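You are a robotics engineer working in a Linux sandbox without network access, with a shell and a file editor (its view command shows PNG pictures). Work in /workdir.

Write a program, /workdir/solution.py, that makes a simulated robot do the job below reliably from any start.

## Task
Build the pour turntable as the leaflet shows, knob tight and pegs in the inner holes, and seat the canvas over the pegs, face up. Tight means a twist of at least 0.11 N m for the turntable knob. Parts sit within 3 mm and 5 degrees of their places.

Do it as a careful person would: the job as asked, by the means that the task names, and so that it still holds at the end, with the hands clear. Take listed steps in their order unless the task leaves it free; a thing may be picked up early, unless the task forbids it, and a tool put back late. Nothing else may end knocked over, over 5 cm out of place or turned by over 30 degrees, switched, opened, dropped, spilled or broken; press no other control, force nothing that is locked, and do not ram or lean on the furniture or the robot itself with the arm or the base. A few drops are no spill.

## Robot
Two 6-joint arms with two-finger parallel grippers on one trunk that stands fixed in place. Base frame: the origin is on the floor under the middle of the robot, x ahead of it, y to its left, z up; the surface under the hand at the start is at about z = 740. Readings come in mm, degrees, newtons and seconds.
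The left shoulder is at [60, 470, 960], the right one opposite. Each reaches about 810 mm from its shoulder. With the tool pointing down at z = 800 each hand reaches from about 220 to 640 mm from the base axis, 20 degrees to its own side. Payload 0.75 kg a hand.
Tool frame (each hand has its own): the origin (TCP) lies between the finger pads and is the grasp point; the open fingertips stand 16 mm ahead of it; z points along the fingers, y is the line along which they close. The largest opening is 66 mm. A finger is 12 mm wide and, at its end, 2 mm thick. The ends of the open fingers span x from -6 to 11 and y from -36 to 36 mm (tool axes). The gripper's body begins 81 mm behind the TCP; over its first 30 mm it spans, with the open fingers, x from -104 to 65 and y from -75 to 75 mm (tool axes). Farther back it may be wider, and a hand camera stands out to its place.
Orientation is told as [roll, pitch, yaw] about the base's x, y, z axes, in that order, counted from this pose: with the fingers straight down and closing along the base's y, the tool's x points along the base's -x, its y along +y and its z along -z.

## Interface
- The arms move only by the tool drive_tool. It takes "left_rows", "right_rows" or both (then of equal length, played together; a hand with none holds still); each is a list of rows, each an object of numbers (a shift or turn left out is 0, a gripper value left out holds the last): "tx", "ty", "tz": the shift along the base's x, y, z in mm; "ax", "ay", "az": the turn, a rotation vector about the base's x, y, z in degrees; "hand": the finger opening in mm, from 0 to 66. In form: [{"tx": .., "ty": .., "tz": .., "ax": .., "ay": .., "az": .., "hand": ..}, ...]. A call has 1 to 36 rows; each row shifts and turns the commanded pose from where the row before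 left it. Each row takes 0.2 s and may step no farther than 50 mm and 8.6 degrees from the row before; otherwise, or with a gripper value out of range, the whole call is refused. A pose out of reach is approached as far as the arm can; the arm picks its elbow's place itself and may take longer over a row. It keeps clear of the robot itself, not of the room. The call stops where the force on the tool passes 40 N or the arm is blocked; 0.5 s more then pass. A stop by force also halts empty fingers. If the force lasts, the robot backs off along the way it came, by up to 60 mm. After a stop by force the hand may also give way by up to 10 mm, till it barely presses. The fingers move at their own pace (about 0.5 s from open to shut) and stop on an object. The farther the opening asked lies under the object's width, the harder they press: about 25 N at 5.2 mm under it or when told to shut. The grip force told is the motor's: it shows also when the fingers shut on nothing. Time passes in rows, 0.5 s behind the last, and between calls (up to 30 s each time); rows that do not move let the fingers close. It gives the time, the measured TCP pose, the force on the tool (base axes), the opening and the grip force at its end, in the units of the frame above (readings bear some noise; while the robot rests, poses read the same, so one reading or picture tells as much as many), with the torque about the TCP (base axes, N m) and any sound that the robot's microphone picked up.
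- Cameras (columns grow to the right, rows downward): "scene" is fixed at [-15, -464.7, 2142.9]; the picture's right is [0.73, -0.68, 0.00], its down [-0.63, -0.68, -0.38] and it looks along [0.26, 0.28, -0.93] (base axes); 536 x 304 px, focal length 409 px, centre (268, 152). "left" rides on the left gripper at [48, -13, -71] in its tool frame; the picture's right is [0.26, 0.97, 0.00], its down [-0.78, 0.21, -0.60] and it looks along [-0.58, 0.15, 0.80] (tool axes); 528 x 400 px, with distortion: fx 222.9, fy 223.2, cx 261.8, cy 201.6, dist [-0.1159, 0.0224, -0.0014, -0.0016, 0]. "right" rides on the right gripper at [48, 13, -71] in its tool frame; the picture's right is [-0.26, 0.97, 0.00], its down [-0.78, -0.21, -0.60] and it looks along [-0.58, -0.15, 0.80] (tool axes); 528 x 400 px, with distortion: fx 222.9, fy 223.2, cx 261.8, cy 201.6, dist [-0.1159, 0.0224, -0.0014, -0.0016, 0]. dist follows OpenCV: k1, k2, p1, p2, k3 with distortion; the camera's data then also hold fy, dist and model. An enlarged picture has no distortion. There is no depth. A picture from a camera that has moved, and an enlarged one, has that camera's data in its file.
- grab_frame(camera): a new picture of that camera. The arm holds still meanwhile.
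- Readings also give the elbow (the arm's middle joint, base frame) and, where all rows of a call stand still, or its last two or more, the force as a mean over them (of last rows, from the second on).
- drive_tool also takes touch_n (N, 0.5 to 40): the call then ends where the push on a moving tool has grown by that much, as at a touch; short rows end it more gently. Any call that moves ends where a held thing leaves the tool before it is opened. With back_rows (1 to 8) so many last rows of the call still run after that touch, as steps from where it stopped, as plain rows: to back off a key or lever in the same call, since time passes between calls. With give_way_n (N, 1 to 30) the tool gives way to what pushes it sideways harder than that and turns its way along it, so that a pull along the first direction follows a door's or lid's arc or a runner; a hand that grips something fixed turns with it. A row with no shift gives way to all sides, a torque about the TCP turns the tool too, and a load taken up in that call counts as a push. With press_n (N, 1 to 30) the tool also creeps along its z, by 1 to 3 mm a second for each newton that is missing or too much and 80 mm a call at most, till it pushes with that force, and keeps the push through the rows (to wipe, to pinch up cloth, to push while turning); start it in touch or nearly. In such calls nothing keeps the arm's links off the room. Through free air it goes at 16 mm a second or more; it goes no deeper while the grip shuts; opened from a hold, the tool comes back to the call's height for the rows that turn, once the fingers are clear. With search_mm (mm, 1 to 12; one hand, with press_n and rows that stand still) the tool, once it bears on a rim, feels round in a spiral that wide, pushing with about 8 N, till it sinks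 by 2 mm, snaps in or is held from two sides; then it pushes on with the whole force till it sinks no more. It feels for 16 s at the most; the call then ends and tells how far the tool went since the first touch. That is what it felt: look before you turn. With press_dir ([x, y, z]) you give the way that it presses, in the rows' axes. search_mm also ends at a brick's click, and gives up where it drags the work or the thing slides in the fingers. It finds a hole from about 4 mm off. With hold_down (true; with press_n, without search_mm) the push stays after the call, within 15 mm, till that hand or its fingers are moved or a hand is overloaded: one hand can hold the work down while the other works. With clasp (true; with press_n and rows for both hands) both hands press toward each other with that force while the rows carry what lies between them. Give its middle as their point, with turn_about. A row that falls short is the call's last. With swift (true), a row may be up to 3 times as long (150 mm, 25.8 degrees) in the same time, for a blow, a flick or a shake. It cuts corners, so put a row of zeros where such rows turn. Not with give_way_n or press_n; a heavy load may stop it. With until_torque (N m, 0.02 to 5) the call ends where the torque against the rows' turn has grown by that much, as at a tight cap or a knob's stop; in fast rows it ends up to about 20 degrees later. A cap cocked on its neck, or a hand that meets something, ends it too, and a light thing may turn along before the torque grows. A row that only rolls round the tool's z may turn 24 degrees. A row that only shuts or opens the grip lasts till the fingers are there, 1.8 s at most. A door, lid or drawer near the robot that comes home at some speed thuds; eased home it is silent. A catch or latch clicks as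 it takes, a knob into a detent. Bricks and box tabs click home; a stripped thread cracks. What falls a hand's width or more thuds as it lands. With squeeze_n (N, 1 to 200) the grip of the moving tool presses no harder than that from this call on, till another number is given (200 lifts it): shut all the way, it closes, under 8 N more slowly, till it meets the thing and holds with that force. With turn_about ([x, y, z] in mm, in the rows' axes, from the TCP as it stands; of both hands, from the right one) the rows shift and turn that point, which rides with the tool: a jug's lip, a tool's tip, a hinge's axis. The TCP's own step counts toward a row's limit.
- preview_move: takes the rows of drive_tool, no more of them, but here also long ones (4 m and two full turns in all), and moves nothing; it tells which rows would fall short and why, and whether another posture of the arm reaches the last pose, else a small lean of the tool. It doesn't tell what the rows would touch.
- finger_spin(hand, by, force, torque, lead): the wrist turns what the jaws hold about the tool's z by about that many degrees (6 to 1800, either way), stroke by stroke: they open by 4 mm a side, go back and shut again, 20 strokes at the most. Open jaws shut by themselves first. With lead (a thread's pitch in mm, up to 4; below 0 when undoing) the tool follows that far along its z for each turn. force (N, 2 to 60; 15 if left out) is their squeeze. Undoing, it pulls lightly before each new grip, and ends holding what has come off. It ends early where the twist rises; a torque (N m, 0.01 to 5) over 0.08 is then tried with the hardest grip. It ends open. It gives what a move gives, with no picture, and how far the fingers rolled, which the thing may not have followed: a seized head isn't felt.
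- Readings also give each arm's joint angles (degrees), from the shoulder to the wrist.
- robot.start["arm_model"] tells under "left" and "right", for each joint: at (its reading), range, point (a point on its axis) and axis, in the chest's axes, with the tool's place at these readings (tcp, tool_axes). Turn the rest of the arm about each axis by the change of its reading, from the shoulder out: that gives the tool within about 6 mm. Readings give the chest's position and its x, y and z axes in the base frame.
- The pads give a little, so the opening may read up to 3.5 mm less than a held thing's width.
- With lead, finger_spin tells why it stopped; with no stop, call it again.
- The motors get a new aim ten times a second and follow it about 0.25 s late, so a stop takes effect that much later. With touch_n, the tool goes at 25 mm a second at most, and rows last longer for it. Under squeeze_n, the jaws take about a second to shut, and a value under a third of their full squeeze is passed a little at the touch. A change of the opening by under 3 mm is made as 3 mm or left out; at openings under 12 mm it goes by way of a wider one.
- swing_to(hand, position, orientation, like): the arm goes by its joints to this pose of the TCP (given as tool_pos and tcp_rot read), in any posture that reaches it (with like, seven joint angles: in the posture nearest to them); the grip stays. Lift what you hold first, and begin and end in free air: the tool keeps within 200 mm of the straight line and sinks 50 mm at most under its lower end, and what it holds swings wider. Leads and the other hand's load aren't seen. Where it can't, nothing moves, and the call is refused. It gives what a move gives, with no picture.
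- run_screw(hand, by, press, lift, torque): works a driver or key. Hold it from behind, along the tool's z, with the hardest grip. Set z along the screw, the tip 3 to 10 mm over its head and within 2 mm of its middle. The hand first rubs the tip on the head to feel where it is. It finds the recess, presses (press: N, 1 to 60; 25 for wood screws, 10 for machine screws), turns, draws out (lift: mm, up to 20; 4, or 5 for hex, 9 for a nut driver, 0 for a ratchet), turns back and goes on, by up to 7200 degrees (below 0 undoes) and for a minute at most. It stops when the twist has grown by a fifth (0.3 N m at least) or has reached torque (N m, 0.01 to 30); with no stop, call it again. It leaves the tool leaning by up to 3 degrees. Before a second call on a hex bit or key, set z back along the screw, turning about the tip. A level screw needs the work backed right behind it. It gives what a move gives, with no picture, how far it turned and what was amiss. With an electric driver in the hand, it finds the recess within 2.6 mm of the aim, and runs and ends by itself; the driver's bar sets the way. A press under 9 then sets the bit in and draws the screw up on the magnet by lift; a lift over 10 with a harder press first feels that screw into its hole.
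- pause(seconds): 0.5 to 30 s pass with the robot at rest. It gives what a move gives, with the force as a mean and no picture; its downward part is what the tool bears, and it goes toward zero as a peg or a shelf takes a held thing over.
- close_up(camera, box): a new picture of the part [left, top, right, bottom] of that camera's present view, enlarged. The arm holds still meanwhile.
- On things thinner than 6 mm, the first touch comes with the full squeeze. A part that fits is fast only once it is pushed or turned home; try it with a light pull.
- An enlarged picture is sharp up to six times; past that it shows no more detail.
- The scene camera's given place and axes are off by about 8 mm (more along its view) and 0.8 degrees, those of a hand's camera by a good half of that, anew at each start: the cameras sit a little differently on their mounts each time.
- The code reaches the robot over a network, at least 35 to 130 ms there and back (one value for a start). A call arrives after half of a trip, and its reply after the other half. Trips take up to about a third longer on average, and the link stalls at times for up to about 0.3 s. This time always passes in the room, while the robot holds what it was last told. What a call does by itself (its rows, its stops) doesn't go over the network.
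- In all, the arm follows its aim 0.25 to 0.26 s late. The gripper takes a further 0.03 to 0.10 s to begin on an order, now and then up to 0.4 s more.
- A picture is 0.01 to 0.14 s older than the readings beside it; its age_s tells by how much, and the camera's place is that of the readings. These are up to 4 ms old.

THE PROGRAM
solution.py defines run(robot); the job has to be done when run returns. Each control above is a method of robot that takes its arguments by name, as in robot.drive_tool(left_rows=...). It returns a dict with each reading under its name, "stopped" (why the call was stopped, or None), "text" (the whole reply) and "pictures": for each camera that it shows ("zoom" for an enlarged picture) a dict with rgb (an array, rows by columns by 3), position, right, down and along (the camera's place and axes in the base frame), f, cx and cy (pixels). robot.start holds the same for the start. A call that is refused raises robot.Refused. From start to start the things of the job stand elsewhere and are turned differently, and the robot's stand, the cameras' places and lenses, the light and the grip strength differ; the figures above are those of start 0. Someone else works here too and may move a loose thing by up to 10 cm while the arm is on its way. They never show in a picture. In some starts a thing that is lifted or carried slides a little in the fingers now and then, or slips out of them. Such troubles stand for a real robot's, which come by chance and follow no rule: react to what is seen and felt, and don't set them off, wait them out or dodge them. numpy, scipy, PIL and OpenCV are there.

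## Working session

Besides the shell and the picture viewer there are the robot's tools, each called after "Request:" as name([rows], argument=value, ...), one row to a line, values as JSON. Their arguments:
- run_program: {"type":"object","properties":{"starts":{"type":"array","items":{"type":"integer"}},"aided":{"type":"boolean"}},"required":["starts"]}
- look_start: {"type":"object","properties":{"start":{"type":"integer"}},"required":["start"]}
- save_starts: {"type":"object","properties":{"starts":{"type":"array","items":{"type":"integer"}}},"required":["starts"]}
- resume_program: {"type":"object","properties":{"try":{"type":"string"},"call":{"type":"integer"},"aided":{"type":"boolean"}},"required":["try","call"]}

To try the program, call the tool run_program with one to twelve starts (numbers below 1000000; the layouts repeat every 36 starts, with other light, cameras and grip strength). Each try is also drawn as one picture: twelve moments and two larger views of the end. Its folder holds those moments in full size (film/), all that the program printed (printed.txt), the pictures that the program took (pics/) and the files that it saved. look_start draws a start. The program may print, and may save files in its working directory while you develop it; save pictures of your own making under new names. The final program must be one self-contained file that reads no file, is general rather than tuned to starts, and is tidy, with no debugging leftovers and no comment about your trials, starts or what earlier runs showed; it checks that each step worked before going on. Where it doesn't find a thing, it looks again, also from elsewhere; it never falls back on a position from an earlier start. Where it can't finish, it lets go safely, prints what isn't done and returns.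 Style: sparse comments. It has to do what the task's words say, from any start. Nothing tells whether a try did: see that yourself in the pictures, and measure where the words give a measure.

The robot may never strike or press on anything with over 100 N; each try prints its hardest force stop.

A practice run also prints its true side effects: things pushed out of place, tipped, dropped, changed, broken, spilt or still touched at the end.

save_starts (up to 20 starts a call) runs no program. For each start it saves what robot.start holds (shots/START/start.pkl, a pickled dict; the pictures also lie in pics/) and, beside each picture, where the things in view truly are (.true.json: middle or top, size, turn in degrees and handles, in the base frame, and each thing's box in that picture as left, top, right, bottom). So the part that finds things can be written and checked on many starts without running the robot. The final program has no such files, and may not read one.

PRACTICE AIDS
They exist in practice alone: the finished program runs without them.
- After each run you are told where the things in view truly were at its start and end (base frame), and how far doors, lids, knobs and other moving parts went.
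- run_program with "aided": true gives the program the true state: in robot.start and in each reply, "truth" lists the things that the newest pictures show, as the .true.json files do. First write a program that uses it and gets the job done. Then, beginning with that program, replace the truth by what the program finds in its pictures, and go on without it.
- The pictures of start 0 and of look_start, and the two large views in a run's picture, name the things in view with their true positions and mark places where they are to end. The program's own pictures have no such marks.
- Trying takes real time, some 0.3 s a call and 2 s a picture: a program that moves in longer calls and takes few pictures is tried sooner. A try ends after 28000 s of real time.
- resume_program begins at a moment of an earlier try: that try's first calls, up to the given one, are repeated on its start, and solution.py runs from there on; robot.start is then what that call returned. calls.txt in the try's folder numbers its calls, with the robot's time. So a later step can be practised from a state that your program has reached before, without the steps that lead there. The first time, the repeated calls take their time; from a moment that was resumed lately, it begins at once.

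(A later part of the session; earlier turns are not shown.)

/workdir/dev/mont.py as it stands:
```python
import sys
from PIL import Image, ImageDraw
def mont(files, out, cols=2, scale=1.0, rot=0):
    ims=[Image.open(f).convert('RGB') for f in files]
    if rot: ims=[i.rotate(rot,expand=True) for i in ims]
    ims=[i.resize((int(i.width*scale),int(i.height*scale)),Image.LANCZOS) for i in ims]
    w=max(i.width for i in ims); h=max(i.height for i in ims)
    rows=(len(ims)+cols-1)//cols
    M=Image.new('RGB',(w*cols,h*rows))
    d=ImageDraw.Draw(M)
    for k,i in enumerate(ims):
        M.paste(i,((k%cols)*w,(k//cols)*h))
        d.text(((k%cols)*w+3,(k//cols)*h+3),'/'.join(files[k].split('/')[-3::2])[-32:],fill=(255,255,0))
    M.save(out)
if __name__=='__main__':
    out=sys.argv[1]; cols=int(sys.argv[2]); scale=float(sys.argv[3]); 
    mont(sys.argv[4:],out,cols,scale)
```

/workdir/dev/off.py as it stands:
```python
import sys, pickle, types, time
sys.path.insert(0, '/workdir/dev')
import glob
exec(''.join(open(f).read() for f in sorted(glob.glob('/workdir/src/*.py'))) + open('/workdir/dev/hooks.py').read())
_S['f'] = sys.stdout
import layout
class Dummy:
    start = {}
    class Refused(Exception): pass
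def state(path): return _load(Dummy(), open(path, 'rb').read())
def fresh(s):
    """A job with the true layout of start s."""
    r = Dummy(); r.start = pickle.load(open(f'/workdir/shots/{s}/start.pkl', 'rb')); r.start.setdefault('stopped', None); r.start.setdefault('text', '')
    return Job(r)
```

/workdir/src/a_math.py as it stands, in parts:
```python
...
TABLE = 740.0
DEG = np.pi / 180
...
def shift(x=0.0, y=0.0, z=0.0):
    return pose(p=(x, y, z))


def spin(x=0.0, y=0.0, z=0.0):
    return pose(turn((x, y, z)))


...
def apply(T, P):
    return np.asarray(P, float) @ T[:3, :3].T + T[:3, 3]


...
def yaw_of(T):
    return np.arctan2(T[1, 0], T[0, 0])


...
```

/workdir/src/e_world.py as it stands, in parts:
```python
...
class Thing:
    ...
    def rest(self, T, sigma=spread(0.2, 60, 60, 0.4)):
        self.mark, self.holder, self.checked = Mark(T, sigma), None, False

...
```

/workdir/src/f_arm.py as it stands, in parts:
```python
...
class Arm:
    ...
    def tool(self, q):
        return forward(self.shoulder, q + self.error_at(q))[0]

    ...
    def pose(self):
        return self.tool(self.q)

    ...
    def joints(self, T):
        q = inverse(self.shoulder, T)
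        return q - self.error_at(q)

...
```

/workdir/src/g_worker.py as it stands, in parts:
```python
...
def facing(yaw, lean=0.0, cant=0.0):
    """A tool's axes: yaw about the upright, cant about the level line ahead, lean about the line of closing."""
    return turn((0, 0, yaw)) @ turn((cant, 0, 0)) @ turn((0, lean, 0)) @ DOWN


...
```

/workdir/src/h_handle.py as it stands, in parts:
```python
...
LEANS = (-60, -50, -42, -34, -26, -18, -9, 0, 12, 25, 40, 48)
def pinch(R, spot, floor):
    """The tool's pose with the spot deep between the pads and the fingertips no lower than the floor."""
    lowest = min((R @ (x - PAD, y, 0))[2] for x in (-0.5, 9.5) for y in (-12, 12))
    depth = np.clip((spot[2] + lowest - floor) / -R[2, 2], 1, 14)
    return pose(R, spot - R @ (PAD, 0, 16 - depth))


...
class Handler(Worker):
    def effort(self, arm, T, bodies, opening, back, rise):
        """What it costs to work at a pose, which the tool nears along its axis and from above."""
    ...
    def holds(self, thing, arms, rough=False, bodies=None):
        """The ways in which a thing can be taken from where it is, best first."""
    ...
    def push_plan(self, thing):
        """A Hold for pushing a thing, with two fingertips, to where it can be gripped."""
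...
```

```bash
cd /workdir && grep -v "  swing" runs/037_start93/log.txt | awk '$1>=60 && $1<=117' | cut -c1-170; echo; grep -v "  swing" runs/037_start41/log.txt | awk '$1>=82 && $1<=260' | cut -c1-170 | grep -v learn | head -50
```

```text
  62   see r base share 0.94 n 183 d 241 off 4.9 err [6.1 4.8 0.2] tilt 0.1/0
  62   learn base [ 477.1 -117.1  740. ] err [6.1 4.9 0. ] tilt 0.0/0
  62  base_spot [ 477.1 -117.1] -> [ 477.1 -117.1] []
  62 attempt lay_ready t=122 real=135
  62  plan knob right cost 0.0 lean 0 open 52 q [-4. 45. 79. -6. 57.  8.] -> [ 477. -117.  841.] q [42. 45. 58. -6. 78. 10.]
  62 attempt ('bearing',) t=122 real=136
  62  inspect bearing
  64   see r bearing share 0.85 n 131 d 165 off 7.2 err [3.9 1.  1.2] tilt 0.1/0
  64   learn bearing [ 498.6 -530.8  740. ] err [4.6 1.2 0. ] tilt 0.0/0
  65   see r knob share 0.93 n 136 d 199 off 4.9 err [2.4 1.1 3. ] tilt 0.6/0
  65   learn knob [ 561.7 -536.6  740.1] err [4.7 1.4 0.1] tilt 0.1/0
  65  plan bearing right cost 0.4 lean 0 open 52 q [-6. 37. 97. -6. 48.  6.] -> [ 477. -117.  769.] q [43. 51. 61. -6. 69. -5.]
  67  see r bearing share 0.89 n 130 d 139 off 1.4 err [3.8 2.  0.8] tilt 0.3/0
  67  learn bearing [ 498.3 -530.1  740. ] err [4.3 1.9 0. ] tilt 0.1/0
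  78  creep -> 0.6 n 9 entry: lat 1.9 0.2 0.1 ang 0.2 F0 2.4 after: maxlat 0.1 maxFxy 1.7 maxF 0.0 end F 2.0 2.4 3.4
  79  take width 32.9
  82  see r bearing share 0.97 n 100 d 102 off 0.9 err [3.9 2.5 1.2] tilt 0.7/1 moved [-0.2  0.2  0.  -0.5  0.   0.7]
  84  see r base share 0.15 n 139 d 215 off 1.5 FAILED
  86  see r base share 0.15 n 167 d 215 off 3.7 FAILED
  88  see r base share 0.23 n 114 d 257 off 6.8 FAILED
  90  see r base share 0.25 n 112 d 271 off 24.4 FAILED
  92  see r base share 0.27 n 111 d 263 off 10.1 FAILED
  97  read_map base[576, -124] hub[550, -304] blue[317, -427] silv[357, -438] coll[263, -463] knob[562, -537] canv[469, 164] rack[290, 164] leaf[715, -228] peg[360, -146]
  99  see r base share 0.96 n 115 d 257 off 0.3 err [6.5 3.6 0.2] tilt 0.1/0
 101  see r base share 0.94 n 110 d 241 off 0.5 err [6.5 4.2 0.2] tilt 0.1/0
 104  see r bearing share 0.94 n 100 d 103 off 0.2 err [ 5.3  3.4 -0.5] tilt 0.1/0 moved [ 0.   0.1  0.   0.1 -0.  -0.2]
 115  creep -> 2.3 n 11 entry: lat 3.0 1.8 0.6 ang 0.2 F0 1.5 after: maxlat 0.6 maxFxy 4.3 maxF 0.0 end F 2.1 1.6 10.1
 117  inspect bearing

  82   take width 32.5
  85   see r knob share 0.75 n 88 d 96 off 3.2 FAILED
  86   see r knob share 0.83 n 87 d 95 off 4.2 err [-1.1 -1.3  3.5] tilt 0.8/0 moved [-0.1 -0.3  0.1 -1.8 -1.   3.7]
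  88   see r knob share 0.85 n 87 d 95 off 0.2 err [-1.6 -0.9  4.7] tilt 0.4/1 moved [-0.   0.1 -0.  -0.2 -0.   0.1]
  97   creep -> 6.9 n 9 entry: lat 1.1 1.7 2.1 ang 0.6 F0 2.1 after: maxlat 2.1 maxFxy 7.0 maxF 0.0 end F 2.1 1.8 5.9
 113   rub False (1.6,0.8,0.1|5) (1.4,0.8,0.0|5) (1.4,0.9,-0.0|6) (1.9,0.4,-0.0|6) (1.8,0.3,0.0|6) (2.2,0.8,-0.0|6) (3.3,0.9,0.1|10) (2.4,1.5,0.1|6) (1.9,2.0,0.2|5) (1.8,
 115 attempt ('bearing',) t=188 real=209
 115  inspect bearing
 118   see r bearing share 0.81 n 131 d 161 off 5.1 err [-0.4  0.4  2.6] tilt 0.5/0
 118  plan bearing right cost 0.4 lean 0 open 52 q [ 17.  22. 127.  -4.  30.   1.] -> [414. -54. 769.] q [ 51.  51.  61.  -4.  67. -11.]
 120  see r bearing share 0.87 n 129 d 137 off 2.2 err [-0.8  0.5  1.9] tilt 0.2/0
 132  creep -> -0.9 n 10 entry: lat 0.6 0.8 1.6 ang 0.4 F0 2.5 after: maxlat 1.6 maxFxy 0.4 maxF 0.0 end F 2.9 2.8 2.8
 133  take width 32.5
 136  see r bearing share 0.95 n 95 d 98 off 1.6 err [-0.4  1.1  2.5] tilt 0.6/1 moved [-0.3  0.1 -0.  -0.2 -0.1  1.6]
 138  see r base share 0.18 n 123 d 212 off 1.6 FAILED
 140  see r base share 0.22 n 155 d 209 off 5.9 FAILED
 142  see r base share 0.29 n 108 d 251 off 3.8 FAILED
 144  see r base share 0.28 n 118 d 264 off 15.7 FAILED
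 146  see r base share 0.17 n 124 d 267 off 28.1 FAILED
 153  read_map base[497, -62] hub[652, -226] blue[469, -497] silv[450, -228] coll[300, -168] knob[565, -393] canv[522, 311] rack[342, 312] leaf[764, -30] peg[390, 178] pe
 155  see r base share 0.95 n 112 d 255 off 0.7 err [3.8 0.1 0.5] tilt 0.2/0
 157  see r base share 0.94 n 105 d 218 off 1.0 err [ 2.8 -0.3 -0.3] tilt 0.2/0
 160  see r bearing share 0.91 n 90 d 98 off 0.5 err [-1.1  0.8  2.2] tilt 0.9/1 moved [-0.2  0.2 -0.   0.4  0.2 -0.2]
 170  creep -> 3.3 n 10 entry: lat 1.0 1.1 1.0 ang 0.3 F0 2.6 after: maxlat 1.0 maxFxy 3.5 maxF 0.0 end F 2.6 3.0 8.5
 172  inspect bearing
 175   see r bearing share 0.85 n 131 d 162 off 1.7 err [-1.3  0.5  1.6] tilt 0.3/0
 175  plan bearing right cost 0.9 lean 9 open 52 q [ 11.  21. 130.  14.  28. -95.] -> [496. -62. 769.] q [44. 56. 53. -3. 62. -8.]
 177  see r bearing share 0.89 n 131 d 137 off 1.2 err [-0.3 -0.5  0.7] tilt 0.3/0
 189  creep -> -0.4 n 10 entry: lat 1.2 1.6 0.5 ang 0.4 F0 2.9 after: maxlat 0.8 maxFxy 0.4 maxF 0.0 end F 1.7 3.1 2.4
 190  take width 32.8
 193  see r bearing share 0.97 n 100 d 98 off 1.0 err [-0.1  0.3  1.4] tilt 1.1/1 moved [-0.2  0.3 -0.1 -0.1  0.1  1. ]
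 195  see r base share 0.98 n 121 d 207 off 0.8 err [ 3.   0.5 -0.1] tilt 0.2/0
 197  see r bearing share 0.96 n 100 d 98 off 0.1 err [3.3 1.1 0.8] tilt 0.7/1 moved [-0.1  0.  -0.   0.  -0.1  0.1]
 211  creep -> 66.8 n 14 entry: lat 1.0 1.2 1.2 ang 0.4 F0 1.4 after: maxlat 1.8 maxFxy 5.7 maxF 2.0 end F 1.9 5.7 9.2
 214  rub True (0.2,0.1,-0.2|7) (0.1,0.0,-0.1|7) (-0.7,-1.7,-1.7|3)
 240  creep -> 3.5 n 26 entry: lat 0.2 ang 0.3 F0 0.9 after: maxlat 1.3 maxFxy 6.7 maxF 3.8 end F 1.9 3.3 6.8
 247  see r bearing share 0.91 n 98 d 186 off 0.6 err [2.2 0.2 0.5] tilt 0.2/0
 247 attempt ('hub',) t=332 real=344
 247  inspect hub
 250   see r hub share 0.82 n 236 d 203 off 1.4 err [ 1.8 -1.4  1.5] yaw 0.0 tilt 0.2/0
 250  plan hub right cost 0.6 lean 18 open 66 q [23. 61. 47. -1. 53. -9.] -> [496. -62. 781.] q [ 43.  47.  66.   3.  49. -21.]
 252  see r hub share 0.83 n 231 d 155 off 0.9 err [ 1.6 -1.2  1.3] yaw -1.5 tilt 0.1/0
```

```bash
cd /workdir && ls runs/037_start8/*.bin | tail -3; cat > /tmp/p.py <<'E'
import sys; sys.path.insert(0,'/workdir/dev')
exec(open('/workdir/dev/off.py').read())
job=state('/workdir/runs/037_start8/state_0215.bin')
bar=job.part['blue arm']; print(bar.pose[:3,3], yaw_of(bar.pose)/DEG, job.right.errors/DEG)
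bodies=job.world.bodies([bar]); arm=job.right
for x0 in (220,214,208):
    bar.rest(shift(x0,-387,TABLE)@spin(z=-96*DEG))
    h=job.push_plan(bar); print(x0, h and (h.cost, h.tool[:3,3], np.degrees(np.arccos(-h.tool[2,2])), arm.joints(h.tool)/DEG), len(job.holds(bar,job.arms,True)))
    for cant in (10,15,20,25,30):
      best=(np.inf,)
      for x,flip,lean,sg in itertools.product((-100,-70,-30,30,70,100),(0,np.pi),LEANS,(1,-1)):
        T=pinch(facing(yaw_of(bar.pose)+flip,lean*DEG,sg*cant*DEG),apply(bar.pose,(x,0,7)),TABLE+2.2)
        for op in (38,30):
            c=job.effort(arm,T,bodies,op,42,45)
            if c<best[0]: best=(round(c,1),x,flip,lean,op,arm.joints(T)/DEG)
      print('  cant',cant,best)
E
python /tmp/p.py
```

```text
runs/037_start8/state_0150.bin
runs/037_start8/state_0215.bin
runs/037_start8/state_0269.bin
[ 212.9 -389.3  740. ] 84.0 [   -0.3    -0.2     0.3     0.1     1.2     3.2     0.      0.     -0.1    -0.4    -0.2    -0.     -0.2    -0.9    -0.2   -56.7  -104.7 -1152.3]
220 (np.float64(8.999412722563285), array([ 196.9, -384.6,  755.6]), np.float64(40.00000000000001), array([ 15.5,  27.8, 136.2,  16.4,  53.7,   3.7])) 0
  cant 10 (inf,)
  cant 15 (np.float64(3.7), -100, 3.141592653589793, 12, 30, array([ 44.8,  23.6, 127. ,   4.7,  47. , -48.1]))
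  cant 20 (inf,)
  cant 25 (inf,)
  cant 30 (inf,)
214 None 0
  cant 10 (inf,)
  cant 15 (inf,)
  cant 20 (inf,)
  cant 25 (inf,)
  cant 30 (inf,)
208 None 0
  cant 10 (inf,)
  cant 15 (inf,)
  cant 20 (inf,)
  cant 25 (inf,)
  cant 30 (inf,)
```

```bash
cd /workdir && python dev/mont.py /tmp/m.png 2 1.0 runs/037_start8/ov/0217_bluearm.jpg runs/037_start8/pics/000_scene.png
```

```text
(no output)
```

View /tmp/m.png

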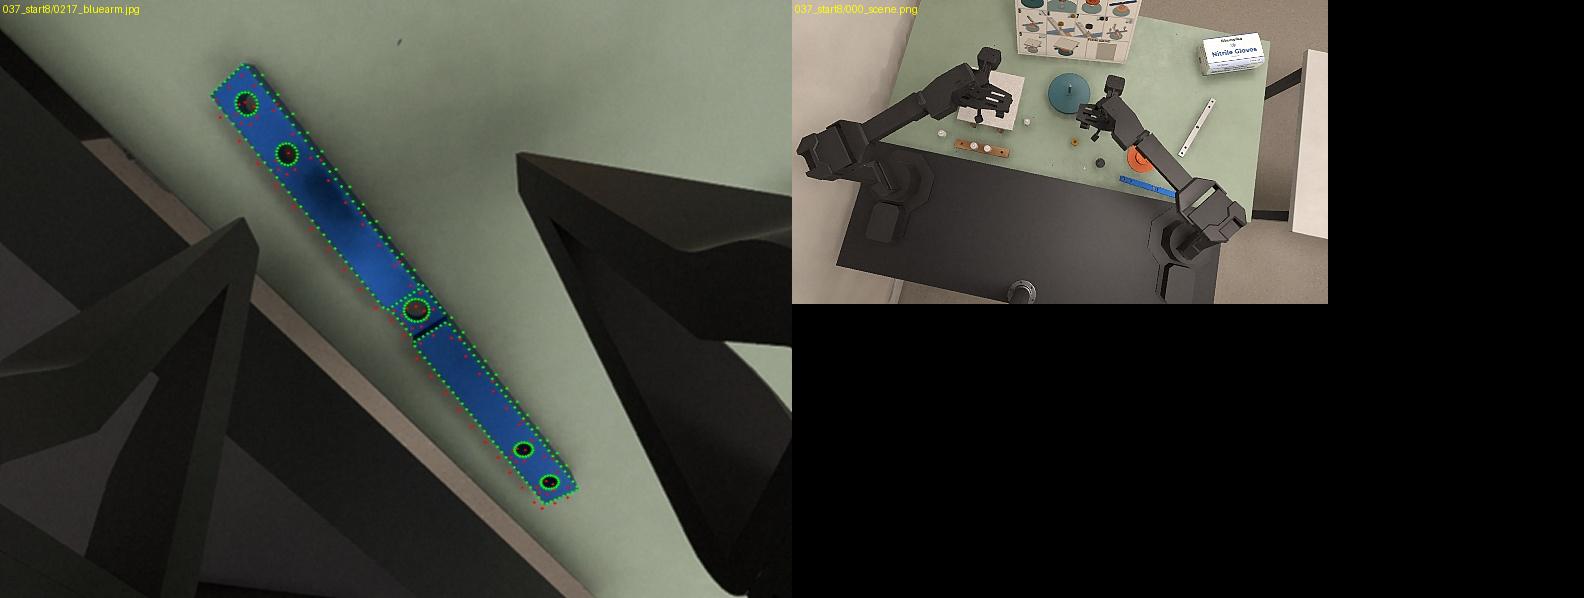

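```bash
cd /workdir && grep -l preview dev/*.py; cat $(grep -l preview dev/x*.py | tail -1) | head -40
```

```text
dev/e6.py
dev/x7.py

def experiment(robot):
    job = resumed(robot); arm = job.right
    def rep(t): _log(t, arm.aim[:3, 3] - forward(arm.shoulder, arm.q)[0][:3, 3], (inverse(arm.shoulder, arm.aim) - arm.q) / DEG)
    q = arm.joints(pose(facing(0.5), (420, -150, 960)), 1)
    job.go(arm, q=q); rep('high'); arm.straight(shift(z=-30) @ arm.tool(q), 3); rep('down')
    r = robot.preview_move(right_rows=[{'tz': 1.0}]); _log(r['text'][:600])
    arm.swing(arm.want); rep('swung'); _log(_S['last']['text'][:300])
    job.go(arm, q=q); rep('high'); arm.straight(shift(z=-30) @ arm.tool(q), 3); rep('down')
    job.go_park(arm); rep('park')
```

```bash
cd /workdir && wc -l src/*.py && cat src/h_handle.py
```

```text
   137 src/a_math.py
   132 src/b_vision.py
   184 src/c_shapes.py
   137 src/d_survey.py
   148 src/e_world.py
   248 src/f_arm.py
   370 src/g_worker.py
   293 src/h_handle.py
   385 src/i_job.py
   204 src/j_canvas.py
  2238 total


# ---------------------------------------------------------------- taking and placing

Hold = collections.namedtuple('Hold', 'cost arm tool width opening goal')
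# Height at which a thing is pinched, lowest height for the fingertips, and its width there.
GRIPS = {'bearing': (7, 2.2, 34), 'collar': (7, 2.2, 26), 'knob': (8, 2.5, 34), 'hub': (19, 11.5, 54),
         'blue arm': (7, 2.2, 20), 'silver arm': (7, 2.2, 20), 'peg': (25, 17, 23), 'base': (50, 34, 10)}
PINCH = np.array([PAD, 0, 8])
SHOVE = 40.0
LEANS = (-60, -50, -42, -34, -26, -18, -9, 0, 12, 25, 40, 48)


def pinch(R, spot, floor):
    """The tool's pose with the spot deep between the pads and the fingertips no lower than the floor."""
    lowest = min((R @ (x - PAD, y, 0))[2] for x in (-0.5, 9.5) for y in (-12, 12))
    depth = np.clip((spot[2] + lowest - floor) / -R[2, 2], 1, 14)
    return pose(R, spot - R @ (PAD, 0, 16 - depth))


def stand_off(thing):
    """How far back along its axis the tool waits before it goes for the thing."""
    return 32 + (22 if is_lying(thing.pose) else thing.shape.high[2] - GRIPS[thing.kind][1])


def upright_grasps(thing, rough):
    """Costs, tool poses and widths for pinching a thing. Rough ones only do for shifting it about."""
    T, (height, floor, width) = thing.pose, GRIPS[thing.kind]
    if 'arm' in thing.kind:
        places, cants = ((-30, 30, -70, 70), (0, -10, 10)) if rough else ((-30, 30), (0,))
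        for x, flip, lean, cant in itertools.product(places, (0, np.pi), LEANS, cants):
            R = facing(yaw_of(T) + flip, lean * DEG, cant * DEG)
            unseen = x * np.cos(flip) > 0
            cost = (lean / 35) ** 2 + (cant / 12) ** 2 + (abs(x) > 50) * 2 + unseen * 1.5
            yield cost, pinch(R, apply(T, (x, 0, height)), T[2, 3] + floor), width
    else:
        on_axis = thing.kind == 'knob' and not rough
        for yaw, lean in itertools.product(range(0, 360, 15), (0,) if on_axis else LEANS):
            tool = pinch(facing(yaw * DEG, lean * DEG), apply(T, (0, 0, height)), T[2, 3] + floor)
            yield (lean / 30) ** 2, tool @ shift(x=(PAD - 1.5) * on_axis), width


def lying_grasps(thing, rough):
    T, yaw, (height, _, width) = thing.pose, top_toward(thing.pose), GRIPS[thing.kind]
    for flip, lean in itertools.product((0, np.pi), LEANS):
        across = facing(yaw + np.pi / 2 + flip, lean * DEG)
        if 'arm' in thing.kind:
            for x in (-33, 33) * rough:
                yield (lean / 25) ** 2, pinch(across, thing.middle + x * T[:3, 0] + 6 * UP, TABLE + 11), 12
            continue
        for along, cant in itertools.product((0, -9, 4) if rough and thing.kind == 'peg' else (0,), (0, -6, 6, -12, 12)):
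            R, spot = facing(yaw + flip, lean * DEG, cant * DEG), apply(T, (0, 0, height + along))
            yield (lean / 60) ** 2 + abs(cant) / 6 + abs(along) / 9, pinch(R, spot, max(TABLE + 2, spot[2] - 8)), width
        if rough:
            yield 3 + (lean / 40) ** 2, pinch(across, thing.middle, TABLE + 2), thing.shape.high[2]


class Handler(Worker):
    def effort(self, arm, T, bodies, opening, back, rise):
        """What it costs to work at a pose, which the tool nears along its axis and from above."""
        poses = [T, T @ shift(z=-back), shift(z=rise) @ T]
        cost = 0.0
        for P in poses:
            cost = max(cost, arm.strain(arm.joints(P)))
            if cost == np.inf:
                return cost
        points, room = arm.cloud(opening)
        P = np.vstack([apply(P, points) for P in poses + [T @ shift(z=-back / 2), shift(z=rise / 2) @ T]])
        gaps = clearances(bodies, P, np.tile(room, 5), 15)
        if gaps.min() < 1.5 or (apply(T, points)[:, 2] - room).min() < TABLE + 0.5:
            return np.inf
        looks_up = (T @ arm.mount)[2, 2] > 0
        return cost + (((15 - gaps) / 6) ** 2).sum() + 5 * looks_up

    @staticmethod
    def comes_free(thing, way, bodies):
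        """Whether a thing can be lifted out along that way without meeting anything above it."""
        P = apply(thing.pose, thing.shape.cloud)
        gaps = [clearances(bodies, P + rise * way, np.zeros(len(P)), 12).min() for rise in (0, 15, 30, 45, 60)]
        return min(gaps) >= min(gaps[0] - 4, 10 if way[2] == 1 else 5)

    def holds(self, thing, arms, rough=False, bodies=None):
        """The ways in which a thing can be taken from where it is, best first."""
        bodies, found = bodies or self.world.bodies([thing]), []
        lying = is_lying(thing.pose)
        if not lying and thing.holder is None and thing.kind != 'base' and not self.comes_free(thing, UP, bodies):
            return []
        for (cost, T, width), arm in itertools.product((lying_grasps if lying else upright_grasps)(thing, rough), arms):
            cost += sum(4 for old in thing.bad_holds if old.arm is arm and norm(gap(old.tool, T) * (50, 50, 50, 1, 1, 1)) < 15)
            for gap_, extra in ((9, 0), (5, 1.5)):
                opening = min(width + 2 * gap_, OPEN)
                effort = self.effort(arm, T, bodies, opening, stand_off(thing), 0 if lying else 45)
                if effort < np.inf and (not lying or self.comes_free(thing, -T[:3, 2], bodies)):
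                    found.append(Hold(cost + extra + effort, arm, T, width, opening, None))
                if effort < 2 or arm.strain(arm.joints(T)) == np.inf:
                    break
        return sorted(found, key=lambda hold: hold.cost)

    def plan(self, thing, goals, arms, rise, rough=False, limit=14):
        """The best Hold that also lets the thing be put at one of the goals, which come with their costs."""
        bodies, best = self.world.bodies([thing]), Hold(limit, *[None] * 5)
        goals = sorted(goals, key=lambda goal: goal[0])
        places = np.array([T for _, T in goals]).reshape(-1, 4, 4)
        for hold in self.holds(thing, arms, rough):
            relative = inv(thing.pose) @ hold.tool
            wrists = (places @ relative @ (0, 0, -HAND, 1))[:, :3]
            for cost, goal in itertools.compress(goals, norm(wrists - hold.arm.shoulder) < 600):
                if hold.cost + cost >= best.cost:
                    break
                cost += hold.cost + self.effort(hold.arm, goal @ relative, bodies, hold.opening, 45, rise)
                if cost < best.cost:
                    best = hold._replace(cost=cost, goal=goal)
        return best if best.arm else None

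    def approach(self, thing, hold, back):
        """Stop short of a thing and look once more. Gives the tool's pose at the thing as it is then."""
        arm, start = hold.arm, thing.pose
        self.go(arm, hold.tool @ shift(z=-back), width=OPEN)
        if thing.holder is None:
            sight = self.see(arm, thing, None, self.guesses(thing, 2))
            if sight is None:
                thing.checked = False
                raise Trouble(f'the {thing.kind} is no longer where it was')
            self.learn(arm, thing, sight, anew=True)
        return thing.pose @ inv(start) @ hold.tool

    def take(self, thing, hold):
        """Go down to a thing and shut the fingers on it."""
        arm, T = hold.arm, self.approach(thing, hold, stand_off(thing))
        arm.fingers(hold.opening)
        arm.straight(T @ shift(z=-22), 5)
        if arm.creep(T, PINCH, T[:3, 2]) > 2.5:
            arm.straight(T @ shift(z=-stand_off(thing)))
            thing.checked = False
            thing.bad_holds.append(hold)
            raise Trouble(f'the hand did not get down to the {thing.kind}')
        width = arm.fingers(0)
        local = inv(arm.pose) @ thing.pose
        local = shift(y=-apply(inv(arm.pose) @ T, PINCH)[1]) @ local
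        if not -5 < width - hold.width < 2:
            self.release(arm, hold.opening, stand_off(thing))
            thing.checked = False
            thing.bad_holds.append(hold)
            raise Trouble(f'the fingers did not get hold of the {thing.kind}')
        thing.fix(arm, local)
        arm.held, arm.grip, arm.opening, arm.source = thing, width, hold.opening, arm.pose

    def pick(self, thing, hold):
        """Take a thing and lift it clear."""
        arm = hold.arm
        self.take(thing, hold)
        near_spindle = norm(thing.pose[:2, 3] - self.part['base'].pose[:2, 3]) < 20
        rise = max(45, (TABLE + TIP_TOP + 15 - thing.pose[2, 3]) * near_spindle)
        way = -hold.tool[:3, 2] if is_lying(thing.pose) else UP
        for length, pace in ((12, 4), (rise - 12, 8)):
            arm.straight(shift(*length * way) @ arm.tool(arm.want), pace)
            self.check_grip(arm)
        self.see_held(arm)

    def see_held(self, arm):
        """Measure how the thing lies in the fingers."""
        self.check_grip(arm)
        thing, sigma = arm.held, np.array([0.7 * DEG, 2.5 * DEG, 1 * DEG, 1, 0.3, 1])
        swung = [arm.pose @ shift(*PINCH) @ spin(y=a * DEG) @ shift(*-PINCH) @ thing.local for a in (0, 12, -12, 24, -24, 36, -36)]
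        sight = self.see(arm, thing, sigma, enough=0.78) or self.see(arm, thing, None, [(T, 2.5 * sigma) for T in swung])
        if sight is None:
            raise Trouble(f'the {thing.kind} cannot be made out in the fingers')
        thing.local = inv(arm.pose) @ sight.pose

    def release(self, arm, opening, back):
        """Open the fingers and draw back along the tool's axis."""
        arm.held = None
        arm.fingers(opening)
        arm.straight(arm.tool(arm.want) @ shift(z=-back), 7)

    def sink(self, arm, goal, entry=0.0, push=4.0, enough=3.0):
        """Lower the held thing until it is borne, and rub it off any rim. Gives its height over the goal then."""
        local, point = arm.held.local, arm.held.local[:3, 3]
        for _ in range(5):
            height = arm.creep(shift(z=-3) @ goal @ inv(local), point, push=push, guided=entry + 2) - 3
            self.check_grip(arm)
            if not enough < height < entry + 4 or not arm.rub(point, (2.5, 3, 3.5, 4, 4.5, 5, 5, 5)):
                break
            goal = shift(*-arm.miss(goal @ inv(local), point)[3:5]) @ goal
            entry = min(entry, height)
        return height

    def set_down(self, arm, goal):
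        """Put what the hand holds on the table."""
        thing = arm.held
        self.go(arm, shift(z=25) @ goal @ inv(thing.local))
        with contextlib.suppress(Trouble):
            self.see_held(arm)
        if arm.held is None:
            raise Trouble(f'the {thing.kind} slipped out of the fingers')
        self.sink(arm, goal, push=2.5)
        thing.rest(self.resting(thing, thing.pose))
        self.release(arm, arm.opening, stand_off(thing))

    def free_room(self, skip, lane=None):
        """A lookup of the distance from points on the table to its edges, to all that stands on it and to a lane."""
        free = cv2.erode(self.table_top.astype(np.uint8), np.ones((9, 9)))
        cells = lambda P: np.round((np.asarray(P)[..., :2] - CORNER) / CELL).astype(np.int32)[..., ::-1]
        for thing in self.world.standing(skip):
            for solid in thing.shape.solids:
                cv2.fillConvexPoly(free, cv2.convexHull(cells(apply(thing.pose, solid.corners))), 0)
        if lane is not None:
            start, end = (tuple(cells(p).tolist()) for p in lane)
            cv2.line(free, start, end, 0, int(170 / CELL))
            cv2.circle(free, end, int(125 / CELL), 0, -1)
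        room = cv2.distanceTransform(np.pad(free, 1), cv2.DIST_L2, 5)[1:-1, 1:-1] * CELL
        return lambda P: room[tuple(np.moveaxis(np.clip(cells(P)[..., ::-1], 0, np.array(MAP_SIZE) - 1), -1, 0))]

    def free_spots(self, thing, arms, lane=None):
        """Poses on the table where the thing is in nobody's way and handy for one of the arms, with their costs."""
        base, here = self.part['base'].pose[:2, 3], thing.middle[:2]
        room, found = self.free_room([thing], lane or (base, base)), []
        lying, bar = is_lying(thing.pose), 'arm' in thing.kind
        for xy in itertools.product(range(230, 640, 22), range(-680, 560, 22)):
            reach = np.array([norm(xy - arm.shoulder[:2]) for arm in arms])
            cost = ((np.maximum(reach - 500, 0) / 60) ** 2 + (np.maximum(300 - reach, 0) / 40) ** 2).min() + norm(here - xy) / 400
            if cost > 10 or room(xy) < 25:
                continue
            for yaw in np.arange(0, 360, 30) * DEG:
                T = shift(*xy, TABLE) @ spin(z=yaw)
                gap_ = room(apply(T, thing.shape.cloud)).min() if bar else room(xy) - thing.shape.high[0]
                crowded = (max((100 if lying else 45) - gap_, 0) / (30 if lying else 15)) ** 2
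                if gap_ < 14:
                    continue
                if lying and bar:  # set on an edge, it falls flat
                    found += [(cost + crowded, shift(z=7.1) @ T @ spin(x=way * 45 * DEG)) for way in (-1, 1)]
                elif lying:
                    tools = [pose(facing(yaw + flip, 42 * DEG * np.cos(flip)), (*xy, TABLE + 15)) for flip in (0, np.pi)]
                    later = min(arm.strain(arm.joints(tool)) for arm in arms for tool in tools)
                    found += [(cost + crowded + later + 2, laid(thing, xy, yaw))] + [(cost + crowded, T)] * (thing.kind != 'peg')
                else:
                    found.append((cost + crowded, T))
        spots = []
        for cost, T in sorted(found, key=lambda spot: spot[0]):
            if len(spots) < 400 and cost < 20 and not (
                    spots and (np.abs(np.array([old for _, old in spots]) - T) < (0.3, 0.3, 0.3, 40)).all((1, 2)).any()):
                spots.append((cost, T))
        return spots

    def aside_plan(self, thing, arms, lane=None):
        return self.plan(thing, self.free_spots(thing, arms, lane), self.arms, 45, True, 30)

    def push_plan(self, thing):
        """A Hold for pushing a thing, with two fingertips, to where it can be gripped."""
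        start, middle, bar = thing.pose, thing.middle, 'arm' in thing.kind
        P, bodies, others = apply(start, thing.shape.cloud), self.world.bodies(), self.world.bodies([thing])
        width, best = min(thing.shape.high[0], 40), Hold(40, *[None] * 5)
        for heading in yaw_of(start) + (np.array([90, 270]) if bar else np.arange(0, 360, 30)) * DEG:
            way = turn((0, 0, heading))[:, 0]
            behind = np.r_[(middle - way * (((middle - P) @ way).max() + 13))[:2], TABLE + 7]
            gaps = [clearances(others, P + t * SHOVE * way, np.zeros(len(P)), 12).min() for t in (0, 0.3, 0.6, 1)]
            pushes = []
            for flip, lean, arm in itertools.product(np.array([0, 168, 180, 192]) * DEG, LEANS[2:], self.arms):
                T = pinch(facing(heading + flip, lean * DEG), behind - abs(lean) / 3 * way, TABLE + 3)
                cost = self.effort(arm, T, bodies, width, 45, 0) + self.effort(arm, shift(*SHOVE * way) @ T, others, width, 45, 0)
                pushes.append(Hold(cost + (lean / 35) ** 2, arm, T, width, width, shift(*SHOVE * way) @ start))
            push = min(pushes, key=lambda push: push.cost)
            if push.cost < best.cost and min(gaps) >= min(gaps[0], 8) and self.free_room([thing])(push.goal[:3, 3]) > 10:
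                moved = Thing(thing.kind)
                moved.rest(push.goal)
                cost = push.cost + min((hold.cost for hold in self.holds(moved, self.arms, True, others)), default=25)
                best = min(best, push._replace(cost=cost), key=lambda push: push.cost)
        return best if best.arm else None

    def push(self, thing, hold):
        arm, start = hold.arm, thing.pose
        T = self.approach(thing, hold, 45)
        way = hold.goal[:3, 3] - start[:3, 3]
        arm.fingers(hold.opening)
        if arm.creep(T, PINCH, T[:3, 2]) < 3:
            arm.creep(shift(*way * (1 + 9 / SHOVE)) @ T, PINCH, unit(way), push=8, pace=4)
            thing.rest(shift(*way) @ thing.pose)
            arm.straight(shift(*-6 * unit(way)) @ arm.tool(arm.want))
        arm.straight(arm.tool(arm.want) @ shift(z=-45))
        thing.checked = False

    def move_aside(self, thing, arms, lane=None):
        """Bring a thing to a free spot that is handy for one of the arms, or at least out of a tight corner."""
        if not thing.checked:
            self.inspect(thing)
        if hold := self.aside_plan(thing, arms, lane):
            self.pick(thing, hold)
            self.set_down(hold.arm, hold.goal)
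        elif hold := self.push_plan(thing):
            self.push(thing, hold)
        else:
            thing.forget()
            raise Trouble(f'the {thing.kind} cannot be reached')
```

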